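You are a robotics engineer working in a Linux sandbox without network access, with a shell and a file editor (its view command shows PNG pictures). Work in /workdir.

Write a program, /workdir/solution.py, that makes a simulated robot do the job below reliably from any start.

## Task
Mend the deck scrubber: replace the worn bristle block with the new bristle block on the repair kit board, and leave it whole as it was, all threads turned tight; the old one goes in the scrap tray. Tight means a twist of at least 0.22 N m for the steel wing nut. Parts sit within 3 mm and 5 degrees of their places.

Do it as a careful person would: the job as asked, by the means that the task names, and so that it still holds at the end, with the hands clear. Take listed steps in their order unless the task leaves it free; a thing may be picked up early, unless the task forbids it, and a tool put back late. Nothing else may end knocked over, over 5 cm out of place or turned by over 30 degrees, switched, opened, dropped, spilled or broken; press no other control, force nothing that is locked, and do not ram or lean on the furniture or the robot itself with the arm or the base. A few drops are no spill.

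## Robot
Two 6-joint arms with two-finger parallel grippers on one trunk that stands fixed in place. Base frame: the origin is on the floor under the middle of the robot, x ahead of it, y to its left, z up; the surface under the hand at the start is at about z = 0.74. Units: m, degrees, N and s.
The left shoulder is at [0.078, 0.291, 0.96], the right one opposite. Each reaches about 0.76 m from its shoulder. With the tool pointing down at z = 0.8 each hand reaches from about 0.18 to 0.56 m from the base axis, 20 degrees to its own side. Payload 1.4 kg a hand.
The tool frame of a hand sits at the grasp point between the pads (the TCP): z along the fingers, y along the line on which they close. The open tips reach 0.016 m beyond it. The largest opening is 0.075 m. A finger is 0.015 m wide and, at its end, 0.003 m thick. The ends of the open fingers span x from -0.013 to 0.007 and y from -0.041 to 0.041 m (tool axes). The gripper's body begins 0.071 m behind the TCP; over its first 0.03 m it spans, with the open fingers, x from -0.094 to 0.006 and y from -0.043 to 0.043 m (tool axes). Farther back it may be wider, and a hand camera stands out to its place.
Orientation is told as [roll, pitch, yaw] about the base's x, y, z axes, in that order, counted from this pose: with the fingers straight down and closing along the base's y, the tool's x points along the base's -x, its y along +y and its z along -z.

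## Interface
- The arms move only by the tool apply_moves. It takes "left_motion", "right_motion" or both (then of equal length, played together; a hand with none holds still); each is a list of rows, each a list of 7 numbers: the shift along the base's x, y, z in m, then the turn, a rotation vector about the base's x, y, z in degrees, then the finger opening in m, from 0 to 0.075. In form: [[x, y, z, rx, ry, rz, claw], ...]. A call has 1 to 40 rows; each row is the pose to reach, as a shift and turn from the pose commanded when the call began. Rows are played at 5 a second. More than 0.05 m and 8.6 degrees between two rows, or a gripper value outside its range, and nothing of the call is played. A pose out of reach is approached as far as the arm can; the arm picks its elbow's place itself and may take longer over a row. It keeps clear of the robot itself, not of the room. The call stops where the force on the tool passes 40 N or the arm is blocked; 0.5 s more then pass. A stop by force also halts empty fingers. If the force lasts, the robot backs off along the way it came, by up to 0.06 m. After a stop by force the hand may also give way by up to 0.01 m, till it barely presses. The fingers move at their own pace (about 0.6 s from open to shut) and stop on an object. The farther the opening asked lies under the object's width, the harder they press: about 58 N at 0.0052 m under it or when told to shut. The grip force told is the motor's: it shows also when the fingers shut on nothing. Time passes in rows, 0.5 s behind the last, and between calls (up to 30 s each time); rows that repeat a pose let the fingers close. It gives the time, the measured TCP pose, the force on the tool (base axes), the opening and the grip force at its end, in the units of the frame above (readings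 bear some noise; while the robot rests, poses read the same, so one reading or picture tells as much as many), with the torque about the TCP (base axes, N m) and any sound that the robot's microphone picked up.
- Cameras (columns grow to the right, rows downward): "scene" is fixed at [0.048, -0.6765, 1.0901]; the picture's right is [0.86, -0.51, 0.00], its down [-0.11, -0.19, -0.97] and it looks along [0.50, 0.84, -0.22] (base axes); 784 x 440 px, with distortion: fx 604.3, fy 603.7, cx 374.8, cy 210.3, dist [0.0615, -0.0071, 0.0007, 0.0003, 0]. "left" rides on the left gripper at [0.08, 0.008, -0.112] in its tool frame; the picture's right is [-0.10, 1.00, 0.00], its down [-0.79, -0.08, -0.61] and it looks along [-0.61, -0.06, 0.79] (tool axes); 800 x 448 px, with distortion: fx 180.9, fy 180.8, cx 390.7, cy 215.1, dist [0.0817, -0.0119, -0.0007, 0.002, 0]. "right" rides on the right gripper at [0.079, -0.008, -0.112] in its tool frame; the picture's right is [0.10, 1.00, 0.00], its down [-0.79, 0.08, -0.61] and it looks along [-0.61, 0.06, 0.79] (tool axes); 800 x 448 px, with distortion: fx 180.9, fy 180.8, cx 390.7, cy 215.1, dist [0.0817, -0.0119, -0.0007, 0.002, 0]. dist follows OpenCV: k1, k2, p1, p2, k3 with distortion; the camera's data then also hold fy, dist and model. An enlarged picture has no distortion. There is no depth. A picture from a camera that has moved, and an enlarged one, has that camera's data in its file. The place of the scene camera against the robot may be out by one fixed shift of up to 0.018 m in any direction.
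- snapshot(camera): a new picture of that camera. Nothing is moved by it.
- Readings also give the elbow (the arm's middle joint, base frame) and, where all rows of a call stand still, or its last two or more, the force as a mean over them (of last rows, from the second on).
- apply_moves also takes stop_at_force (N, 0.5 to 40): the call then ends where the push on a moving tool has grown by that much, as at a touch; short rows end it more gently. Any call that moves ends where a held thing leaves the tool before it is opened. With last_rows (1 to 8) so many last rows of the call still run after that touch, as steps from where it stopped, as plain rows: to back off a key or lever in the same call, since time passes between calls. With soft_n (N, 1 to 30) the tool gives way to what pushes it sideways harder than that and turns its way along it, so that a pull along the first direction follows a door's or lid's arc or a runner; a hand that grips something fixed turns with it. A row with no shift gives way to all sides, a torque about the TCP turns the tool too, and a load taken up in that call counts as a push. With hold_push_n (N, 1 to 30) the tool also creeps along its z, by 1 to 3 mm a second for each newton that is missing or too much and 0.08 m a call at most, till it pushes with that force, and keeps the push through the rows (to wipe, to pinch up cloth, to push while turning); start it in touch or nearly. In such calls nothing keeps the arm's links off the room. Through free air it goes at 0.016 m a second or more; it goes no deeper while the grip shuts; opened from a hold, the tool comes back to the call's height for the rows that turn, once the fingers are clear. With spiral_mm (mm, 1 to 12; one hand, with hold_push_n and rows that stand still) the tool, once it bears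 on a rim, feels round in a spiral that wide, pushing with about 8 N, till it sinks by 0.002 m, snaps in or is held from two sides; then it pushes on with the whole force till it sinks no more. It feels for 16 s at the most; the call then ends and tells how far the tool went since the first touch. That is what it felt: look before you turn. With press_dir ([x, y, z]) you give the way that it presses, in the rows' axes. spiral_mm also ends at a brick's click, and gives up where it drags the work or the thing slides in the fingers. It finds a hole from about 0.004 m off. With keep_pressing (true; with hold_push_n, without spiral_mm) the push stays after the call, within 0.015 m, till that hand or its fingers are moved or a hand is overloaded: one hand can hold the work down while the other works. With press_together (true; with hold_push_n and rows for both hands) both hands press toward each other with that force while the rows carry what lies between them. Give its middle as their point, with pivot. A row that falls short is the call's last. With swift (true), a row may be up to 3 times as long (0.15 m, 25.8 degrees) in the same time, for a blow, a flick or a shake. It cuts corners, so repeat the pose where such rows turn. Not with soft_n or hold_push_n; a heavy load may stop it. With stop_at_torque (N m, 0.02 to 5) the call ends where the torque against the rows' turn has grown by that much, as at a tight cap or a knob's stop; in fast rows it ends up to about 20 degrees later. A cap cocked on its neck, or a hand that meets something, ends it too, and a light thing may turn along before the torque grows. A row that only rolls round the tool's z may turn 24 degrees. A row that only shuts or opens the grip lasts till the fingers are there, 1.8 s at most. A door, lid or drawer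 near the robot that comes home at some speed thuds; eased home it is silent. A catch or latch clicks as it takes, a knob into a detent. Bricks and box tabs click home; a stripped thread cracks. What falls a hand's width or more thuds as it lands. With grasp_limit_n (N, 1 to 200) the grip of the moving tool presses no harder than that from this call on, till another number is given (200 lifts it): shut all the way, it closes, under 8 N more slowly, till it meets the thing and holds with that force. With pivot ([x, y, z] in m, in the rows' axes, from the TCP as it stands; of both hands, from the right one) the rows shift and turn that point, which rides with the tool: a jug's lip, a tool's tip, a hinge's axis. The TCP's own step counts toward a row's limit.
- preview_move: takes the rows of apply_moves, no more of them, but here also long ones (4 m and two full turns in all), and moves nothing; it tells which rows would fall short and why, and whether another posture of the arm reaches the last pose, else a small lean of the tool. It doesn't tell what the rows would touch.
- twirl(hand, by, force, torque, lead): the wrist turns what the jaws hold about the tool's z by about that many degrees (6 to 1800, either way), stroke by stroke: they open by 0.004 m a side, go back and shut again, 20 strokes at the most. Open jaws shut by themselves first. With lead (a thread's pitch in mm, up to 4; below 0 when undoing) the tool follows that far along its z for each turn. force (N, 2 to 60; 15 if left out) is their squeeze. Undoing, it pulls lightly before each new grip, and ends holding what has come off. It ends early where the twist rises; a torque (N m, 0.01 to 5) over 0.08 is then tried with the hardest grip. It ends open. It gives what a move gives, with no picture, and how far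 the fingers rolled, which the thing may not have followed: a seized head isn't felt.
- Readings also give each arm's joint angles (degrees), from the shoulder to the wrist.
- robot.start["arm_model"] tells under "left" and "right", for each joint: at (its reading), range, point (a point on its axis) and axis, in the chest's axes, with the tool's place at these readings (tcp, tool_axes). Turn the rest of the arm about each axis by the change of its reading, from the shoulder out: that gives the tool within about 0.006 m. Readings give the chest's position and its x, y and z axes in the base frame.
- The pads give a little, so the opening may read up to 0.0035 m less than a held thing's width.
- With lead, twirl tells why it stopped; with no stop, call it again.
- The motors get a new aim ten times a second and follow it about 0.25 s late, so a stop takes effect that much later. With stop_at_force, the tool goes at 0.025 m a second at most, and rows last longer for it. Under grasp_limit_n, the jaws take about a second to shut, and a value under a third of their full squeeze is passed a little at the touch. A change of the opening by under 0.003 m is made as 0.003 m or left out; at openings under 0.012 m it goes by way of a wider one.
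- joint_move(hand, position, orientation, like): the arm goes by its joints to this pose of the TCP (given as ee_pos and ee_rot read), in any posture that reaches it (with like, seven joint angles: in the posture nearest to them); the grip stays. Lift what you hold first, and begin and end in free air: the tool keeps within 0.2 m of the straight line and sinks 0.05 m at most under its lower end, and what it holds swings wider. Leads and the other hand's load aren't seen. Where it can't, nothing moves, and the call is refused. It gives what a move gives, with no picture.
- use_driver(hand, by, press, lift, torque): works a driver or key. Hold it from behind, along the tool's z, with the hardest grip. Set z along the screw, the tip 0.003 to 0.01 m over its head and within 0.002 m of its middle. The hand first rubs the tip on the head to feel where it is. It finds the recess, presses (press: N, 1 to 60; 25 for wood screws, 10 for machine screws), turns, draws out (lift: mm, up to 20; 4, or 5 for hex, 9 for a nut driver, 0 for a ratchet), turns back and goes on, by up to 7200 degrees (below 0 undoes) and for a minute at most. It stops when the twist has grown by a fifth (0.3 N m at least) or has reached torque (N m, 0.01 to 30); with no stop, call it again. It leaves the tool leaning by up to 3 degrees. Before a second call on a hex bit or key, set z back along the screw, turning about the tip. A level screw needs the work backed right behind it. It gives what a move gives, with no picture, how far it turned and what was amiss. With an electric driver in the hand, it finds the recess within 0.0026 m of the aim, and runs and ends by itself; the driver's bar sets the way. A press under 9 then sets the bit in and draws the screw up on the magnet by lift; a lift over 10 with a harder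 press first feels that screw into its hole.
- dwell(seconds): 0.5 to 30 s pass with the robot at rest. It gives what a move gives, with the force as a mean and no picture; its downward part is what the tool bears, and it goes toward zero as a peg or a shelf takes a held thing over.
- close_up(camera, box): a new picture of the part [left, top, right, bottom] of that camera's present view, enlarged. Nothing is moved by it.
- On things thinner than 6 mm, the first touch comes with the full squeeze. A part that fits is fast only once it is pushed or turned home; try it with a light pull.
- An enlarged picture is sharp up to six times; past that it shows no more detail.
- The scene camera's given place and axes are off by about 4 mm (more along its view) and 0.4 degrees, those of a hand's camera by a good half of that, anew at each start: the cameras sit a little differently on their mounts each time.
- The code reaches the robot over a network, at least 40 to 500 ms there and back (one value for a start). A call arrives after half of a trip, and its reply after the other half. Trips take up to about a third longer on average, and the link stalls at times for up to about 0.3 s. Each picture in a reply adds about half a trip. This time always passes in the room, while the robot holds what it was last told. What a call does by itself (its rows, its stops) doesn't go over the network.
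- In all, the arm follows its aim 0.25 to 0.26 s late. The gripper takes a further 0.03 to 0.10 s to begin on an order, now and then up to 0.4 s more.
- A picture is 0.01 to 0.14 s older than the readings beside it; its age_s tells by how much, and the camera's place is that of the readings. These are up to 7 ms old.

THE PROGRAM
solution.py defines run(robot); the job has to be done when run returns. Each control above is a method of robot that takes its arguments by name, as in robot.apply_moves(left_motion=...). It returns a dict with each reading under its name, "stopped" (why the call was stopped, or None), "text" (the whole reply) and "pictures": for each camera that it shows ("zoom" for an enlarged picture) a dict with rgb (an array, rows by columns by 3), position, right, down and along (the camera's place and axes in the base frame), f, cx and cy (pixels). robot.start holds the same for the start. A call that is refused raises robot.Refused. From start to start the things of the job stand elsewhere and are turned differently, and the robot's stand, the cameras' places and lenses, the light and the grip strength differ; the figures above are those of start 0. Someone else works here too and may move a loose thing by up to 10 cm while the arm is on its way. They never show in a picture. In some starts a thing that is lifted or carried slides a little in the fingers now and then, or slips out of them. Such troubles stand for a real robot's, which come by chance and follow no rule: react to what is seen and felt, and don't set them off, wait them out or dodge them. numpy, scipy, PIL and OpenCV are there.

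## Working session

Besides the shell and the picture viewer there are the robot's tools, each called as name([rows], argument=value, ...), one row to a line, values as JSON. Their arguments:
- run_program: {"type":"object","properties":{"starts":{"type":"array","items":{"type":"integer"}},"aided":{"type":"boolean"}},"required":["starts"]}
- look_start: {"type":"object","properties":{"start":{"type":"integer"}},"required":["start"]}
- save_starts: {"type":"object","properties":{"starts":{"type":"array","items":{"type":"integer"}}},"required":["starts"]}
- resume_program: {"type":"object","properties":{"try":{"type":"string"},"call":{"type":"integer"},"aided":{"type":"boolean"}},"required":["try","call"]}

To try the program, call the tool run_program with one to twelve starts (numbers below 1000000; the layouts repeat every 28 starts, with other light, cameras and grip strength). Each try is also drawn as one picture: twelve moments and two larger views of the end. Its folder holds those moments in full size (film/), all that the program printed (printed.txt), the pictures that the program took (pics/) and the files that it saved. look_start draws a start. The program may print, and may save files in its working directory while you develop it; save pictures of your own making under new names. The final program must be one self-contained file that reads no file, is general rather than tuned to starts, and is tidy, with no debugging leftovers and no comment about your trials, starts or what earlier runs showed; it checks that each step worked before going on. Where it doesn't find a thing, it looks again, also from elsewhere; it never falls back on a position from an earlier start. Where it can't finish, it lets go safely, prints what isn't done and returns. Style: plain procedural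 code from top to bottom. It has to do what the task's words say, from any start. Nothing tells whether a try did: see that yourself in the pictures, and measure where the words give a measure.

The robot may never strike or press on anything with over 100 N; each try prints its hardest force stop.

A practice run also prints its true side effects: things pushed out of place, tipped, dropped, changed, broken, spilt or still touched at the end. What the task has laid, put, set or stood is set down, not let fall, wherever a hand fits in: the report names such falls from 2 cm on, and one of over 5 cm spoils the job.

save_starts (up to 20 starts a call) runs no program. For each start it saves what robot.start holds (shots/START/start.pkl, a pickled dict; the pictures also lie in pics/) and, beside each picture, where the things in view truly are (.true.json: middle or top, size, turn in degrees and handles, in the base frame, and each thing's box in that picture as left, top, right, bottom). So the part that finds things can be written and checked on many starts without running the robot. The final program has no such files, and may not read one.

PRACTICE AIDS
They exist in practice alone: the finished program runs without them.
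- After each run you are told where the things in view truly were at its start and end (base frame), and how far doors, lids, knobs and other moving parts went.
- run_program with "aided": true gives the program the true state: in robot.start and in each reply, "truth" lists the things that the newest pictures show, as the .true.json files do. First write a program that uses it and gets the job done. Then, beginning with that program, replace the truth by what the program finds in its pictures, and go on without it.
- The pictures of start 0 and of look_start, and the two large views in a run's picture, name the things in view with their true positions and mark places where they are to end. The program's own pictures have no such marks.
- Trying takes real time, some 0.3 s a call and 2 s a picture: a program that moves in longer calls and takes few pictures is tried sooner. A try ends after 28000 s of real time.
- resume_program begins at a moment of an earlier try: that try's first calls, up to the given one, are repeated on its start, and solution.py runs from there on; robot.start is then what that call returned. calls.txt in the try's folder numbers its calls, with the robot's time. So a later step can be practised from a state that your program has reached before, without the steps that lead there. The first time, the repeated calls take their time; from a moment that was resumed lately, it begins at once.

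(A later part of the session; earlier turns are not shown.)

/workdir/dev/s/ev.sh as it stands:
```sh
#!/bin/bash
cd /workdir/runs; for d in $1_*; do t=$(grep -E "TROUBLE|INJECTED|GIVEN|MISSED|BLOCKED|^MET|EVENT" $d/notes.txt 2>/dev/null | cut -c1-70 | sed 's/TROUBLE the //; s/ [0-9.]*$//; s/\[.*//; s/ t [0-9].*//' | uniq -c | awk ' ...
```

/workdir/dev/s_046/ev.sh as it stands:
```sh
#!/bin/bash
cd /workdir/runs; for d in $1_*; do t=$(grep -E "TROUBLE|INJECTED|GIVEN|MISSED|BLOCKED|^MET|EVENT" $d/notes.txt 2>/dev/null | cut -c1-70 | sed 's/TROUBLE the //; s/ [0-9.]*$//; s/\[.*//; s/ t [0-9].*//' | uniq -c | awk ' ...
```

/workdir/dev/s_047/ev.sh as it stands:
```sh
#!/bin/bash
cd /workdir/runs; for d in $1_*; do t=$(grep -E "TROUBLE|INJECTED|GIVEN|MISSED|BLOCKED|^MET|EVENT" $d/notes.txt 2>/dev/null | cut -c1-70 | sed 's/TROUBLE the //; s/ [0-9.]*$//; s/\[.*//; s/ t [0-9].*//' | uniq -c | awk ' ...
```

run_program(starts=[50030,50024,82,7022,7026,7027,7025,7023,7024,7002,7006,7008])

```text
start 50030: the program ran to its end; ended at 1118 s after 760 calls; force stops 0; side effects: none; picture: runs/049_start50030/film.png
truly, at the start (base frame, m): bristle block middle [0.51, 0.134, 0.787], turned -90.0 degrees; bristle block middle [0.51, 0.078, 0.787], turned -90.0 degrees; bristle block middle [0.449, -0.2, 0.775], turned 124.0 degrees; bristle block middle [0.51, -0.034, 0.787], turned -90.0 degrees; clamp bar middle [0.476, 0.05, 0.772], turned -90.0 degrees; steel wing nut middle [0.476, 0.05, 0.788], turned -90.0 degrees; worn bristle block middle [0.51, 0.022, 0.778], turned -90.0 degrees; scrap top [0.505, 0.285, 0.753], turned -90.0 degrees; scrap tray middle [0.505, 0.285, 0.763], turned -90.0 degrees; scrubber holder middle [0.497, 0.05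, 0.769], turned -90.0 degrees; repair kit board middle [0.49, 0.05, 0.747], turned -90.0 degrees
truly, at the end (base frame, m): bristle block middle [0.51, 0.134, 0.787], turned -90.0 degrees; bristle block middle [0.51, 0.079, 0.787], turned -91.0 degrees; bristle block middle [0.509, 0.021, 0.787], turned -90.0 degrees; bristle block middle [0.509, -0.034, 0.787], turned -91.0 degrees; clamp bar middle [0.476, 0.049, 0.772], turned -90.0 degrees; steel wing nut middle [0.476, 0.05, 0.788], turned 10.0 degrees; worn bristle block middle [0.511, 0.282, 0.77], turned -90.0 degrees; scrap top [0.505, 0.285, 0.753], turned -90.0 degrees; scrap tray middle [0.505, 0.285, 0.763], turned -90.0 degrees; blue work t-shirt middle [0.457, -0.553, 0.784], its own corners (two of the hem, then the upper outer ends) [[0.466, -0.647, 0.743], [0.439, -0.543, 0.742], [0.586, -0.634, 0.752], [0.398, -0.622, 0.741]], the middle of its top edge [0.49, -0.443, 0.745], 12% lying open; scrubber holder middle [0.497, 0.05, 0.769], turned -91.0 degrees; repair kit board middle [0.49, 0.05, 0.747], turned -90.0 degrees
The wing nut is tight: it withstands 0.56 N m.

start 50024: the program ran to its end; ended at 1230 s after 784 calls; force stops 0; side effects: none; picture: runs/049_start50024/film.png
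truly, at the start (base frame, m): bristle block middle [0.51, 0.134, 0.787], turned -90.0 degrees; bristle block middle [0.51, 0.078, 0.787], turned -90.0 degrees; bristle block middle [0.566, -0.185, 0.775], turned 51.0 degrees; bristle block middle [0.51, -0.034, 0.787], turned -90.0 degrees; clamp bar middle [0.476, 0.05, 0.772], turned -90.0 degrees; steel wing nut middle [0.476, 0.05, 0.788], turned -90.0 degrees; worn bristle block middle [0.51, 0.022, 0.778], turned -90.0 degrees; scrap top [0.505, 0.285, 0.753], turned -90.0 degrees; scrubber holder middle [0.497, 0.05, 0.769], turned -90.0 degrees; repair kit board middle [0.49, 0.05, 0.747], turned -90.0 degrees; scrap tray middle [0.505, 0.285, 0.763], turned -90.0 degrees
truly, at the end (base frame, m): bristle block middle [0.51, 0.135, 0.787], turned -91.0 degrees; bristle block middle [0.509, 0.079, 0.787], turned -91.0 degrees; bristle block middle [0.509, 0.022, 0.787], turned -90.0 degrees; bristle block middle [0.508, -0.033, 0.787], turned -91.0 degrees; clamp bar middle [0.475, 0.05, 0.772], turned -90.0 degrees; steel wing nut middle [0.475, 0.051, 0.788], turned 10.0 degrees; worn bristle block middle [0.515, 0.279, 0.77], turned -90.0 degrees; scrap top [0.505, 0.285, 0.753], turned -90.0 degrees; scrap tray middle [0.505, 0.285, 0.763], turned -90.0 degrees; blue work t-shirt middle [0.457, -0.553, 0.784], its own corners (two of the hem, then the upper outer ends) [[0.466, -0.647, 0.743], [0.439, -0.543, 0.742], [0.586, -0.634, 0.752], [0.398, -0.622, 0.741]], the middle of its top edge [0.49, -0.443, 0.745], 12% lying open; scrubber holder middle [0.497, 0.051, 0.769], turned -91.0 degrees; repair kit board middle [0.489, 0.05, 0.747], turned -90.0 degrees
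Taking up the step again, because the clamp bar slipped out of the fingers.
Taking up the step again, because the clamp bar slipped out of the fingers.
The wing nut is tight: it withstands 0.65 N m.

start 82: the program ran to its end; ended at 1140 s after 752 calls; force stops 0; side effects: none; picture: runs/049_start82/film.png
truly, at the start (base frame, m): bristle block middle [0.51, 0.134, 0.787], turned -90.0 degrees; bristle block middle [0.51, 0.078, 0.787], turned -90.0 degrees; bristle block middle [0.527, -0.216, 0.775], turned -38.0 degrees; bristle block middle [0.51, -0.034, 0.787], turned -90.0 degrees; clamp bar middle [0.476, 0.05, 0.772], turned -90.0 degrees; steel wing nut middle [0.476, 0.05, 0.788], turned -90.0 degrees; worn bristle block middle [0.51, 0.022, 0.778], turned -90.0 degrees; scrap top [0.505, 0.285, 0.753], turned -90.0 degrees; scrap tray middle [0.505, 0.285, 0.763], turned -90.0 degrees; scrubber holder middle [0.497, 0.05, 0.769], turned -90.0 degrees; repair kit board middle [0.49, 0.05, 0.747], turned -90.0 degrees
truly, at the end (base frame, m): bristle block middle [0.51, 0.134, 0.787], turned -90.0 degrees; bristle block middle [0.51, 0.079, 0.787], turned -91.0 degrees; bristle block middle [0.509, 0.022, 0.787], turned -90.0 degrees; bristle block middle [0.509, -0.033, 0.787], turned -90.0 degrees; clamp bar middle [0.475, 0.05, 0.772], turned -90.0 degrees; steel wing nut middle [0.476, 0.051, 0.788], turned 9.0 degrees; worn bristle block middle [0.502, 0.285, 0.77], turned -87.0 degrees; scrap top [0.505, 0.285, 0.753], turned -90.0 degrees; scrap tray middle [0.505, 0.285, 0.763], turned -90.0 degrees; blue work t-shirt middle [0.457, -0.553, 0.784], its own corners (two of the hem, then the upper outer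 ends) [[0.466, -0.647, 0.743], [0.439, -0.543, 0.742], [0.586, -0.634, 0.752], [0.398, -0.622, 0.741]], the middle of its top edge [0.49, -0.443, 0.745], 12% lying open; scrubber holder middle [0.497, 0.05, 0.769], turned -90.0 degrees; repair kit board middle [0.49, 0.05, 0.747], turned -90.0 degrees
Taking up the step again, because the clamp bar slipped out of the fingers.
The wing nut is tight: it withstands 0.61 N m.

start 7022: the program ran to its end; ended at 1125 s after 771 calls; force stops 0; side effects: none; picture: runs/049_start7022/film.png
truly, at the start (base frame, m): bristle block middle [0.51, 0.134, 0.787], turned -90.0 degrees; bristle block middle [0.51, 0.078, 0.787], turned -90.0 degrees; bristle block middle [0.449, -0.2, 0.775], turned 124.0 degrees; bristle block middle [0.51, -0.034, 0.787], turned -90.0 degrees; clamp bar middle [0.476, 0.05, 0.772], turned -90.0 degrees; steel wing nut middle [0.476, 0.05, 0.788], turned -90.0 degrees; worn bristle block middle [0.51, 0.022, 0.778], turned -90.0 degrees; scrap top [0.505, 0.285, 0.753], turned -90.0 degrees; scrap tray middle [0.505, 0.285, 0.763], turned -90.0 degrees; scrubber holder middle [0.497, 0.05, 0.769], turned -90.0 degrees; repair kit board middle [0.49, 0.05, 0.747], turned -90.0 degrees
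truly, at the end (base frame, m): bristle block middle [0.51, 0.134, 0.787], turned -90.0 degrees; bristle block middle [0.51, 0.079, 0.787], turned -91.0 degrees; bristle block middle [0.509, 0.021, 0.787], turned -90.0 degrees; bristle block middle [0.509, -0.034, 0.787], turned -90.0 degrees; clamp bar middle [0.475, 0.049, 0.772], turned -90.0 degrees; steel wing nut middle [0.476, 0.05, 0.788], turned 10.0 degrees; worn bristle block middle [0.502, 0.282, 0.77], turned -87.0 degrees; scrap top [0.505, 0.285, 0.753], turned -90.0 degrees; scrap tray middle [0.505, 0.285, 0.763], turned -90.0 degrees; blue work t-shirt middle [0.457, -0.553, 0.784], its own corners (two of the hem, then the upper outer ends) [[0.466, -0.647, 0.743], [0.439, -0.543, 0.742], [0.586, -0.634, 0.752], [0.398, -0.622, 0.741]], the middle of its top edge [0.49, -0.443, 0.745], 12% lying open; scrubber holder middle [0.497, 0.05, 0.769], turned -91.0 degrees; repair kit board middle [0.49, 0.05, 0.747], turned -90.0 degrees
The wing nut is tight: it withstands 0.62 N m.

start 7026: the program ran to its end; ended at 1266 s after 706 calls; force stops 0; side effects: none; picture: runs/049_start7026/film.png
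truly, at the start (base frame, m): bristle block middle [0.51, 0.134, 0.787], turned -90.0 degrees; bristle block middle [0.51, 0.078, 0.787], turned -90.0 degrees; bristle block middle [0.527, -0.216, 0.775], turned -38.0 degrees; bristle block middle [0.51, -0.034, 0.787], turned -90.0 degrees; clamp bar middle [0.476, 0.05, 0.772], turned -90.0 degrees; steel wing nut middle [0.476, 0.05, 0.788], turned -90.0 degrees; worn bristle block middle [0.51, 0.022, 0.778], turned -90.0 degrees; scrap top [0.505, 0.285, 0.753], turned -90.0 degrees; scrap tray middle [0.505, 0.285, 0.763], turned -90.0 degrees; scrubber holder middle [0.497, 0.05, 0.769], turned -90.0 degrees; repair kit board middle [0.49, 0.05, 0.747], turned -90.0 degrees
truly, at the end (base frame, m): bristle block middle [0.51, 0.134, 0.787], turned -90.0 degrees; bristle block middle [0.509, 0.079, 0.787], turned -91.0 degrees; bristle block middle [0.509, 0.022, 0.787], turned -90.0 degrees; bristle block middle [0.509, -0.034, 0.787], turned -90.0 degrees; clamp bar middle [0.475, 0.05, 0.772], turned -90.0 degrees; steel wing nut middle [0.476, 0.051, 0.788], turned 10.0 degrees; worn bristle block middle [0.508, 0.281, 0.77], turned -90.0 degrees; scrap top [0.505, 0.285, 0.753], turned -90.0 degrees; scrap tray middle [0.505, 0.285, 0.763], turned -90.0 degrees; blue work t-shirt middle [0.457, -0.553, 0.784], its own corners (two of the hem, then the upper outer ends) [[0.466, -0.647, 0.743], [0.439, -0.543, 0.742], [0.586, -0.634, 0.752], [0.398, -0.622, 0.741]], the middle of its top edge [0.49, -0.443, 0.745], 12% lying open; scrubber holder middle [0.497, 0.051, 0.769], turned -91.0 degrees; repair kit board middle [0.49, 0.05, 0.747], turned -90.0 degrees
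Taking up the step again, because the clamp bar slipped out of the fingers.
The wing nut is tight: it withstands 0.59 N m.

start 7027: the program ran to its end; ended at 1160 s after 730 calls; force stops 0; side effects: none; picture: runs/049_start7027/film.png
truly, at the start (base frame, m): bristle block middle [0.51, 0.134, 0.787], turned -90.0 degrees; bristle block middle [0.51, 0.078, 0.787], turned -90.0 degrees; bristle block middle [0.565, -0.121, 0.775], turned 102.0 degrees; bristle block middle [0.51, -0.034, 0.787], turned -90.0 degrees; clamp bar middle [0.476, 0.05, 0.772], turned -90.0 degrees; steel wing nut middle [0.476, 0.05, 0.788], turned -90.0 degrees; worn bristle block middle [0.51, 0.022, 0.778], turned -90.0 degrees; scrap top [0.505, 0.285, 0.753], turned -90.0 degrees; scrubber holder middle [0.497, 0.05, 0.769], turned -90.0 degrees; repair kit board middle [0.49, 0.05, 0.747], turned -90.0 degrees; scrap tray middle [0.505, 0.285, 0.763], turned -90.0 degrees
truly, at the end (base frame, m): bristle block middle [0.51, 0.134, 0.787], turned -91.0 degrees; bristle block middle [0.51, 0.079, 0.787], turned -91.0 degrees; bristle block middle [0.51, 0.021, 0.787], turned -91.0 degrees; bristle block middle [0.509, -0.034, 0.787], turned -90.0 degrees; clamp bar middle [0.477, 0.05, 0.772], turned -91.0 degrees; steel wing nut middle [0.476, 0.05, 0.788], turned 6.0 degrees; worn bristle block middle [0.505, 0.282, 0.77], turned -90.0 degrees; scrap top [0.505, 0.285, 0.753], turned -90.0 degrees; scrap tray middle [0.505, 0.285, 0.763], turned -90.0 degrees; blue work t-shirt middle [0.457, -0.553, 0.784], its own corners (two of the hem, then the upper outer ends) [[0.466, -0.647, 0.743], [0.439, -0.543, 0.742], [0.586, -0.634,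 0.752], [0.398, -0.622, 0.741]], the middle of its top edge [0.49, -0.443, 0.745], 12% lying open; scrubber holder middle [0.498, 0.05, 0.769], turned -91.0 degrees; repair kit board middle [0.49, 0.05, 0.747], turned -90.0 degrees
The wing nut is tight: it withstands 0.60 N m.

start 7025: the program ran to its end; ended at 1032 s after 716 calls; force stops 0; side effects: none; picture: runs/049_start7025/film.png
truly, at the start (base frame, m): bristle block middle [0.51, 0.134, 0.787], turned -90.0 degrees; bristle block middle [0.51, 0.078, 0.787], turned -90.0 degrees; bristle block middle [0.549, -0.188, 0.775], turned 74.0 degrees; bristle block middle [0.51, -0.034, 0.787], turned -90.0 degrees; clamp bar middle [0.476, 0.05, 0.772], turned -90.0 degrees; steel wing nut middle [0.476, 0.05, 0.788], turned -90.0 degrees; worn bristle block middle [0.51, 0.022, 0.778], turned -90.0 degrees; scrap top [0.505, 0.285, 0.753], turned -90.0 degrees; scrubber holder middle [0.497, 0.05, 0.769], turned -90.0 degrees; repair kit board middle [0.49, 0.05, 0.747], turned -90.0 degrees; scrap tray middle [0.505, 0.285, 0.763], turned -90.0 degrees
truly, at the end (base frame, m): bristle block middle [0.51, 0.134, 0.787], turned -90.0 degrees; bristle block middle [0.51, 0.079, 0.787], turned -91.0 degrees; bristle block middle [0.51, 0.021, 0.787], turned -91.0 degrees; bristle block middle [0.509, -0.034, 0.787], turned -90.0 degrees; clamp bar middle [0.477, 0.049, 0.772], turned -90.0 degrees; steel wing nut middle [0.476, 0.05, 0.788], turned 9.0 degrees; worn bristle block middle [0.51, 0.282, 0.77], turned -90.0 degrees; scrap top [0.505, 0.285, 0.753], turned -90.0 degrees; scrap tray middle [0.505, 0.285, 0.763], turned -90.0 degrees; blue work t-shirt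 middle [0.457, -0.553, 0.784], its own corners (two of the hem, then the upper outer ends) [[0.466, -0.647, 0.743], [0.439, -0.543, 0.742], [0.586, -0.634, 0.752], [0.398, -0.622, 0.741]], the middle of its top edge [0.49, -0.443, 0.745], 12% lying open; scrubber holder middle [0.498, 0.05, 0.769], turned -90.0 degrees; repair kit board middle [0.49, 0.05, 0.747], turned -90.0 degrees
The wing nut is tight: it withstands 0.64 N m.

start 7023: the program ran to its end; ended at 1177 s after 796 calls; force stops 0; side effects: none; picture: runs/049_start7023/film.png
truly, at the start (base frame, m): bristle block middle [0.51, 0.134, 0.787], turned -90.0 degrees; bristle block middle [0.51, 0.078, 0.787], turned -90.0 degrees; bristle block middle [0.553, -0.152, 0.775], turned -175.0 degrees; bristle block middle [0.51, -0.034, 0.787], turned -90.0 degrees; clamp bar middle [0.476, 0.05, 0.772], turned -90.0 degrees; steel wing nut middle [0.476, 0.05, 0.788], turned -90.0 degrees; worn bristle block middle [0.51, 0.022, 0.778], turned -90.0 degrees; scrap top [0.505, 0.285, 0.753], turned -90.0 degrees; blue work t-shirt middle [0.457, -0.553, 0.784], its own corners (two of the hem, then the upper outer ends) [[0.466, -0.647, 0.743], [0.439, -0.543, 0.742], [0.586, -0.634, 0.752], [0.398, -0.622, 0.741]], the middle of its top edge [0.49, -0.443, 0.745], 12% lying open; scrubber holder middle [0.497, 0.05, 0.769], turned -90.0 degrees; repair kit board middle [0.49, 0.05, 0.747], turned -90.0 degrees; scrap tray middle [0.505, 0.285, 0.763], turned -90.0 degrees
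truly, at the end (base frame, m): bristle block middle [0.51, 0.134, 0.787], turned -90.0 degrees; bristle block middle [0.51, 0.078, 0.787], turned -91.0 degrees; bristle block middle [0.51, 0.021, 0.787], turned -90.0 degrees; bristle block middle [0.509, -0.034, 0.787], turned -91.0 degrees; clamp bar middle [0.476, 0.049, 0.772], turned -90.0 degrees; steel wing nut middle [0.476, 0.05, 0.788], turned 8.0 degrees; worn bristle block middle [0.502, 0.284, 0.77], turned -93.0 degrees; scrap top [0.505, 0.285, 0.753], turned -90.0 degrees; scrap tray middle [0.505, 0.285, 0.763], turned -90.0 degrees; blue work t-shirt middle [0.457, -0.553, 0.784], its own corners (two of the hem, then the upper outer ends) [[0.466, -0.647, 0.743], [0.439, -0.543, 0.742], [0.586, -0.634, 0.752], [0.398, -0.622, 0.741]], the middle of its top edge [0.49, -0.443, 0.745], 12% lying open; scrubber holder middle [0.498, 0.05, 0.769], turned -90.0 degrees; repair kit board middle [0.49, 0.05, 0.747], turned -90.0 degrees
Taking up the step again, because the clamp bar slipped out of the fingers.
Taking up the step again, because the clamp bar slipped out of the fingers.
Taking up the step again, because the clamp bar slipped out of the fingers.
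The wing nut is tight: it withstands 0.64 N m.

start 7024: the program ran to its end; ended at 1214 s after 760 calls; force stops 0; side effects: none; picture: runs/049_start7024/film.png
truly, at the start (base frame, m): bristle block middle [0.407, 0.101, 0.787], turned -45.0 degrees; bristle block middle [0.447, 0.062, 0.787], turned -45.0 degrees; bristle block middle [0.56, -0.122, 0.775], turned -150.0 degrees; bristle block middle [0.526, -0.017, 0.787], turned -45.0 degrees; clamp bar middle [0.443, 0.018, 0.772], turned -45.0 degrees; steel wing nut middle [0.443, 0.018, 0.788], turned -45.0 degrees; worn bristle block middle [0.486, 0.022, 0.778], turned -45.0 degrees; scrap top [0.297, 0.205, 0.753], turned -45.0 degrees; scrap tray middle [0.297, 0.205, 0.763], turned -45.0 degrees; scrubber holder middle [0.458, 0.033, 0.769], turned -45.0 degrees; repair kit board middle [0.453, 0.028, 0.747], turned -45.0 degrees
truly, at the end (base frame, m): bristle block middle [0.408, 0.103, 0.787], turned -46.0 degrees; bristle block middle [0.446, 0.063, 0.787], turned -46.0 degrees; bristle block middle [0.487, 0.023, 0.787], turned -45.0 degrees; bristle block middle [0.525, -0.017, 0.787], turned -45.0 degrees; clamp bar middle [0.444, 0.019, 0.772], turned -46.0 degrees; steel wing nut middle [0.442, 0.019, 0.788], turned 59.0 degrees; worn bristle block middle [0.293, 0.202, 0.77], turned -45.0 degrees; scrap top [0.297, 0.206, 0.753], turned -45.0 degrees; scrap tray middle [0.297, 0.206, 0.763], turned -45.0 degrees; scrubber holder middle [0.458, 0.034, 0.769], turned -45.0 degrees; repair kit board middle [0.453, 0.029, 0.747], turned -45.0 degrees
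The wing nut is tight: it withstands 0.55 N m.

start 7002: the program ran to its end; ended at 1130 s after 740 calls; force stops 0; side effects: none; picture: runs/049_start7002/film.png
truly, at the start (base frame, m): bristle block middle [0.51, 0.134, 0.787], turned -90.0 degrees; bristle block middle [0.51, 0.078, 0.787], turned -90.0 degrees; bristle block middle [0.477, -0.16, 0.775], turned -46.0 degrees; bristle block middle [0.51, -0.034, 0.787], turned -90.0 degrees; clamp bar middle [0.476, 0.05, 0.772], turned -90.0 degrees; steel wing nut middle [0.476, 0.05, 0.788], turned -90.0 degrees; worn bristle block middle [0.51, 0.022, 0.778], turned -90.0 degrees; scrap top [0.505, 0.285, 0.753], turned -90.0 degrees; scrap tray middle [0.505, 0.285, 0.763], turned -90.0 degrees; scrubber holder middle [0.497, 0.05, 0.769], turned -90.0 degrees; repair kit board middle [0.49, 0.05, 0.747], turned -90.0 degrees
truly, at the end (base frame, m): bristle block middle [0.51, 0.134, 0.787], turned -90.0 degrees; bristle block middle [0.51, 0.079, 0.787], turned -91.0 degrees; bristle block middle [0.509, 0.022, 0.787], turned -91.0 degrees; bristle block middle [0.509, -0.034, 0.787], turned -91.0 degrees; clamp bar middle [0.476, 0.05, 0.772], turned -90.0 degrees; steel wing nut middle [0.476, 0.05, 0.788], turned 10.0 degrees; worn bristle block middle [0.507, 0.28, 0.77], turned -87.0 degrees; scrap top [0.505, 0.285, 0.753], turned -90.0 degrees; scrap tray middle [0.505, 0.285, 0.763], turned -90.0 degrees; blue work t-shirt middle [0.457, -0.553, 0.784], its own corners (two of the hem, then the upper outer ends) [[0.466, -0.647, 0.743], [0.439, -0.543, 0.742], [0.586, -0.634, 0.752], [0.398, -0.622, 0.741]], the middle of its top edge [0.49, -0.443, 0.745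], 12% lying open; scrubber holder middle [0.497, 0.05, 0.769], turned -91.0 degrees; repair kit board middle [0.49, 0.05, 0.747], turned -90.0 degrees
The wing nut is tight: it withstands 0.61 N m.

start 7006: the program ran to its end; ended at 1047 s after 713 calls; force stops 0; side effects: none; picture: runs/049_start7006/film.png
truly, at the start (base frame, m): bristle block middle [0.51, 0.134, 0.787], turned -90.0 degrees; bristle block middle [0.51, 0.078, 0.787], turned -90.0 degrees; bristle block middle [0.569, -0.179, 0.775], turned 136.0 degrees; bristle block middle [0.51, -0.034, 0.787], turned -90.0 degrees; clamp bar middle [0.476, 0.05, 0.772], turned -90.0 degrees; steel wing nut middle [0.476, 0.05, 0.788], turned -90.0 degrees; worn bristle block middle [0.51, 0.022, 0.778], turned -90.0 degrees; scrap top [0.505, 0.285, 0.753], turned -90.0 degrees; scrubber holder middle [0.497, 0.05, 0.769], turned -90.0 degrees; repair kit board middle [0.49, 0.05, 0.747], turned -90.0 degrees; scrap tray middle [0.505, 0.285, 0.763], turned -90.0 degrees
truly, at the end (base frame, m): bristle block middle [0.51, 0.134, 0.787], turned -90.0 degrees; bristle block middle [0.51, 0.079, 0.787], turned -91.0 degrees; bristle block middle [0.51, 0.022, 0.787], turned -91.0 degrees; bristle block middle [0.509, -0.034, 0.787], turned -91.0 degrees; clamp bar middle [0.476, 0.05, 0.772], turned -90.0 degrees; steel wing nut middle [0.476, 0.051, 0.788], turned 12.0 degrees; worn bristle block middle [0.502, 0.284, 0.77], turned -87.0 degrees; scrap top [0.505, 0.285, 0.753], turned -90.0 degrees; scrap tray middle [0.505, 0.285, 0.763], turned -90.0 degrees; blue work t-shirt middle [0.457, -0.553, 0.784], its own corners (two of the hem, then the upper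 outer ends) [[0.466, -0.647, 0.743], [0.439, -0.543, 0.742], [0.586, -0.634, 0.752], [0.398, -0.622, 0.741]], the middle of its top edge [0.49, -0.443, 0.745], 12% lying open; scrubber holder middle [0.498, 0.051, 0.769], turned -90.0 degrees; repair kit board middle [0.49, 0.05, 0.747], turned -90.0 degrees
The wing nut is tight: it withstands 0.59 N m.

start 7008: the program ran to its end; ended at 1101 s after 752 calls; force stops 0; side effects: none; picture: runs/049_start7008/film.png
truly, at the start (base frame, m): bristle block middle [0.51, 0.134, 0.787], turned -90.0 degrees; bristle block middle [0.51, 0.078, 0.787], turned -90.0 degrees; bristle block middle [0.551, -0.14, 0.775], turned -78.0 degrees; bristle block middle [0.51, -0.034, 0.787], turned -90.0 degrees; clamp bar middle [0.476, 0.05, 0.772], turned -90.0 degrees; steel wing nut middle [0.476, 0.05, 0.788], turned -90.0 degrees; worn bristle block middle [0.51, 0.022, 0.778], turned -90.0 degrees; scrap top [0.505, 0.285, 0.753], turned -90.0 degrees; scrap tray middle [0.505, 0.285, 0.763], turned -90.0 degrees; scrubber holder middle [0.497, 0.05, 0.769], turned -90.0 degrees; repair kit board middle [0.49, 0.05, 0.747], turned -90.0 degrees
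truly, at the end (base frame, m): bristle block middle [0.51, 0.133, 0.787], turned -90.0 degrees; bristle block middle [0.51, 0.078, 0.787], turned -90.0 degrees; bristle block middle [0.509, 0.021, 0.787], turned -90.0 degrees; bristle block middle [0.509, -0.035, 0.787], turned -91.0 degrees; clamp bar middle [0.476, 0.049, 0.772], turned -91.0 degrees; steel wing nut middle [0.476, 0.05, 0.788], turned 4.0 degrees; worn bristle block middle [0.506, 0.281, 0.77], turned -87.0 degrees; scrap top [0.505, 0.285, 0.753], turned -90.0 degrees; scrap tray middle [0.505, 0.285, 0.763], turned -90.0 degrees; blue work t-shirt middle [0.457, -0.553, 0.784], its own corners (two of the hem, then the upper outer ends) [[0.466, -0.647, 0.743], [0.439, -0.543, 0.742], [0.586, -0.634, 0.752], [0.398, -0.622, 0.741]], the middle of its top edge [0.49, -0.443, 0.745], 12% lying open; scrubber holder middle [0.497, 0.05, 0.769], turned -90.0 degrees; repair kit board middle [0.49, 0.05, 0.747], turned -90.0 degrees
The wing nut is tight: it withstands 0.66 N m.
```

```bash
cd /workdir/dev/s; rm -rf ../s_049; cp -r ../s ../s_049; ./ev.sh 049 300; cd ../../runs; grep -h -A12 "hub_grip from 3[0-9].* turned 1" 049_*/notes.txt | grep "^stroke" | cut -c1-170
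```

```text
049_start50024: 1 EVENT 236 446.7 None stopped in row 16 (left hand): the held thing lef;1 clamp bar slipped out of the fingers;1 EVENT 251 472.8 None stopped in row 7 (left hand): the held thing left;1 clamp bar slipped out of the fingers;
049_start50030: 
049_start7002: 
049_start7006: 
049_start7008: 
049_start7022: 
049_start7023: 1 EVENT 248 427.6 None stopped in row 15 (left hand): the held thing lef;1 clamp bar slipped out of the fingers;1 EVENT 263 452.6 None stopped in row 13 (left hand): the held thing lef;1 clamp bar slipped out of the fingers;1 EVENT 537 745.7 None stopped in row 7 (left hand): the held thing left;1 c
049_start7024: 
049_start7025: 
049_start7026: 1 EVENT 266 528.4 None stopped in row 1 (left hand): the held thing left;1 clamp bar slipped out of the fingers;
049_start7027: 
049_start82: 1 EVENT 498 707.5 None stopped in row 19 (left hand): the held thing lef;1 clamp bar slipped out of the fingers;
stroke hub_grip from 35.98 turned 125.98 level [-0.47  0.07 28.8 ] t 110.0 60:60/0.20/15.8 63:61/0.34/15.8 65:62/0.66/15.8 68:65/0.79/15.8 69:66/0.98/15.8 right
stroke hub_grip from 35.98 turned 125.98 level [-0.47  0.07 28.8 ] t 111.8 72:69/0.46/15.8 74:73/0.37/15.8 right
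stroke hub_grip from 36.55 turned 126.55 level [-0.92 -0.04 28.55] t 103.5 69:69/0.13/15.2 right
stroke hub_grip from 36.74 turned 126.74 level [-0.59  0.1  28.53] t 100.6 69:69/0.09/15.4 right
stroke hub_grip from 36.57 turned 126.57 level [ 0.1   0.88 28.45] t 101.0 69:69/0.10/15.2 right
stroke hub_grip from 35.94 turned 125.94 level [-0.6   0.24 28.52] t 100.6 69:68/0.11/15.4 right
stroke hub_grip from 37.37 turned 127.37 level [ 0.32  0.99 28.45] t 100.7 69:67/0.15/15.6 right
stroke wing_grip from 47.11 turned 137.11 level [-0.2   0.43 28.45] t 113.2 82:81/0.08/3.1 right
stroke hub_grip from 37.36 turned 127.36 level [ 0.38  0.73 28.45] t 117.9 69:67/0.18/15.5 right
stroke hub_grip from 36.81 turned 126.81 level [-0.92 -0.09 28.62] t 100.0 69:68/0.23/15.6 right
```

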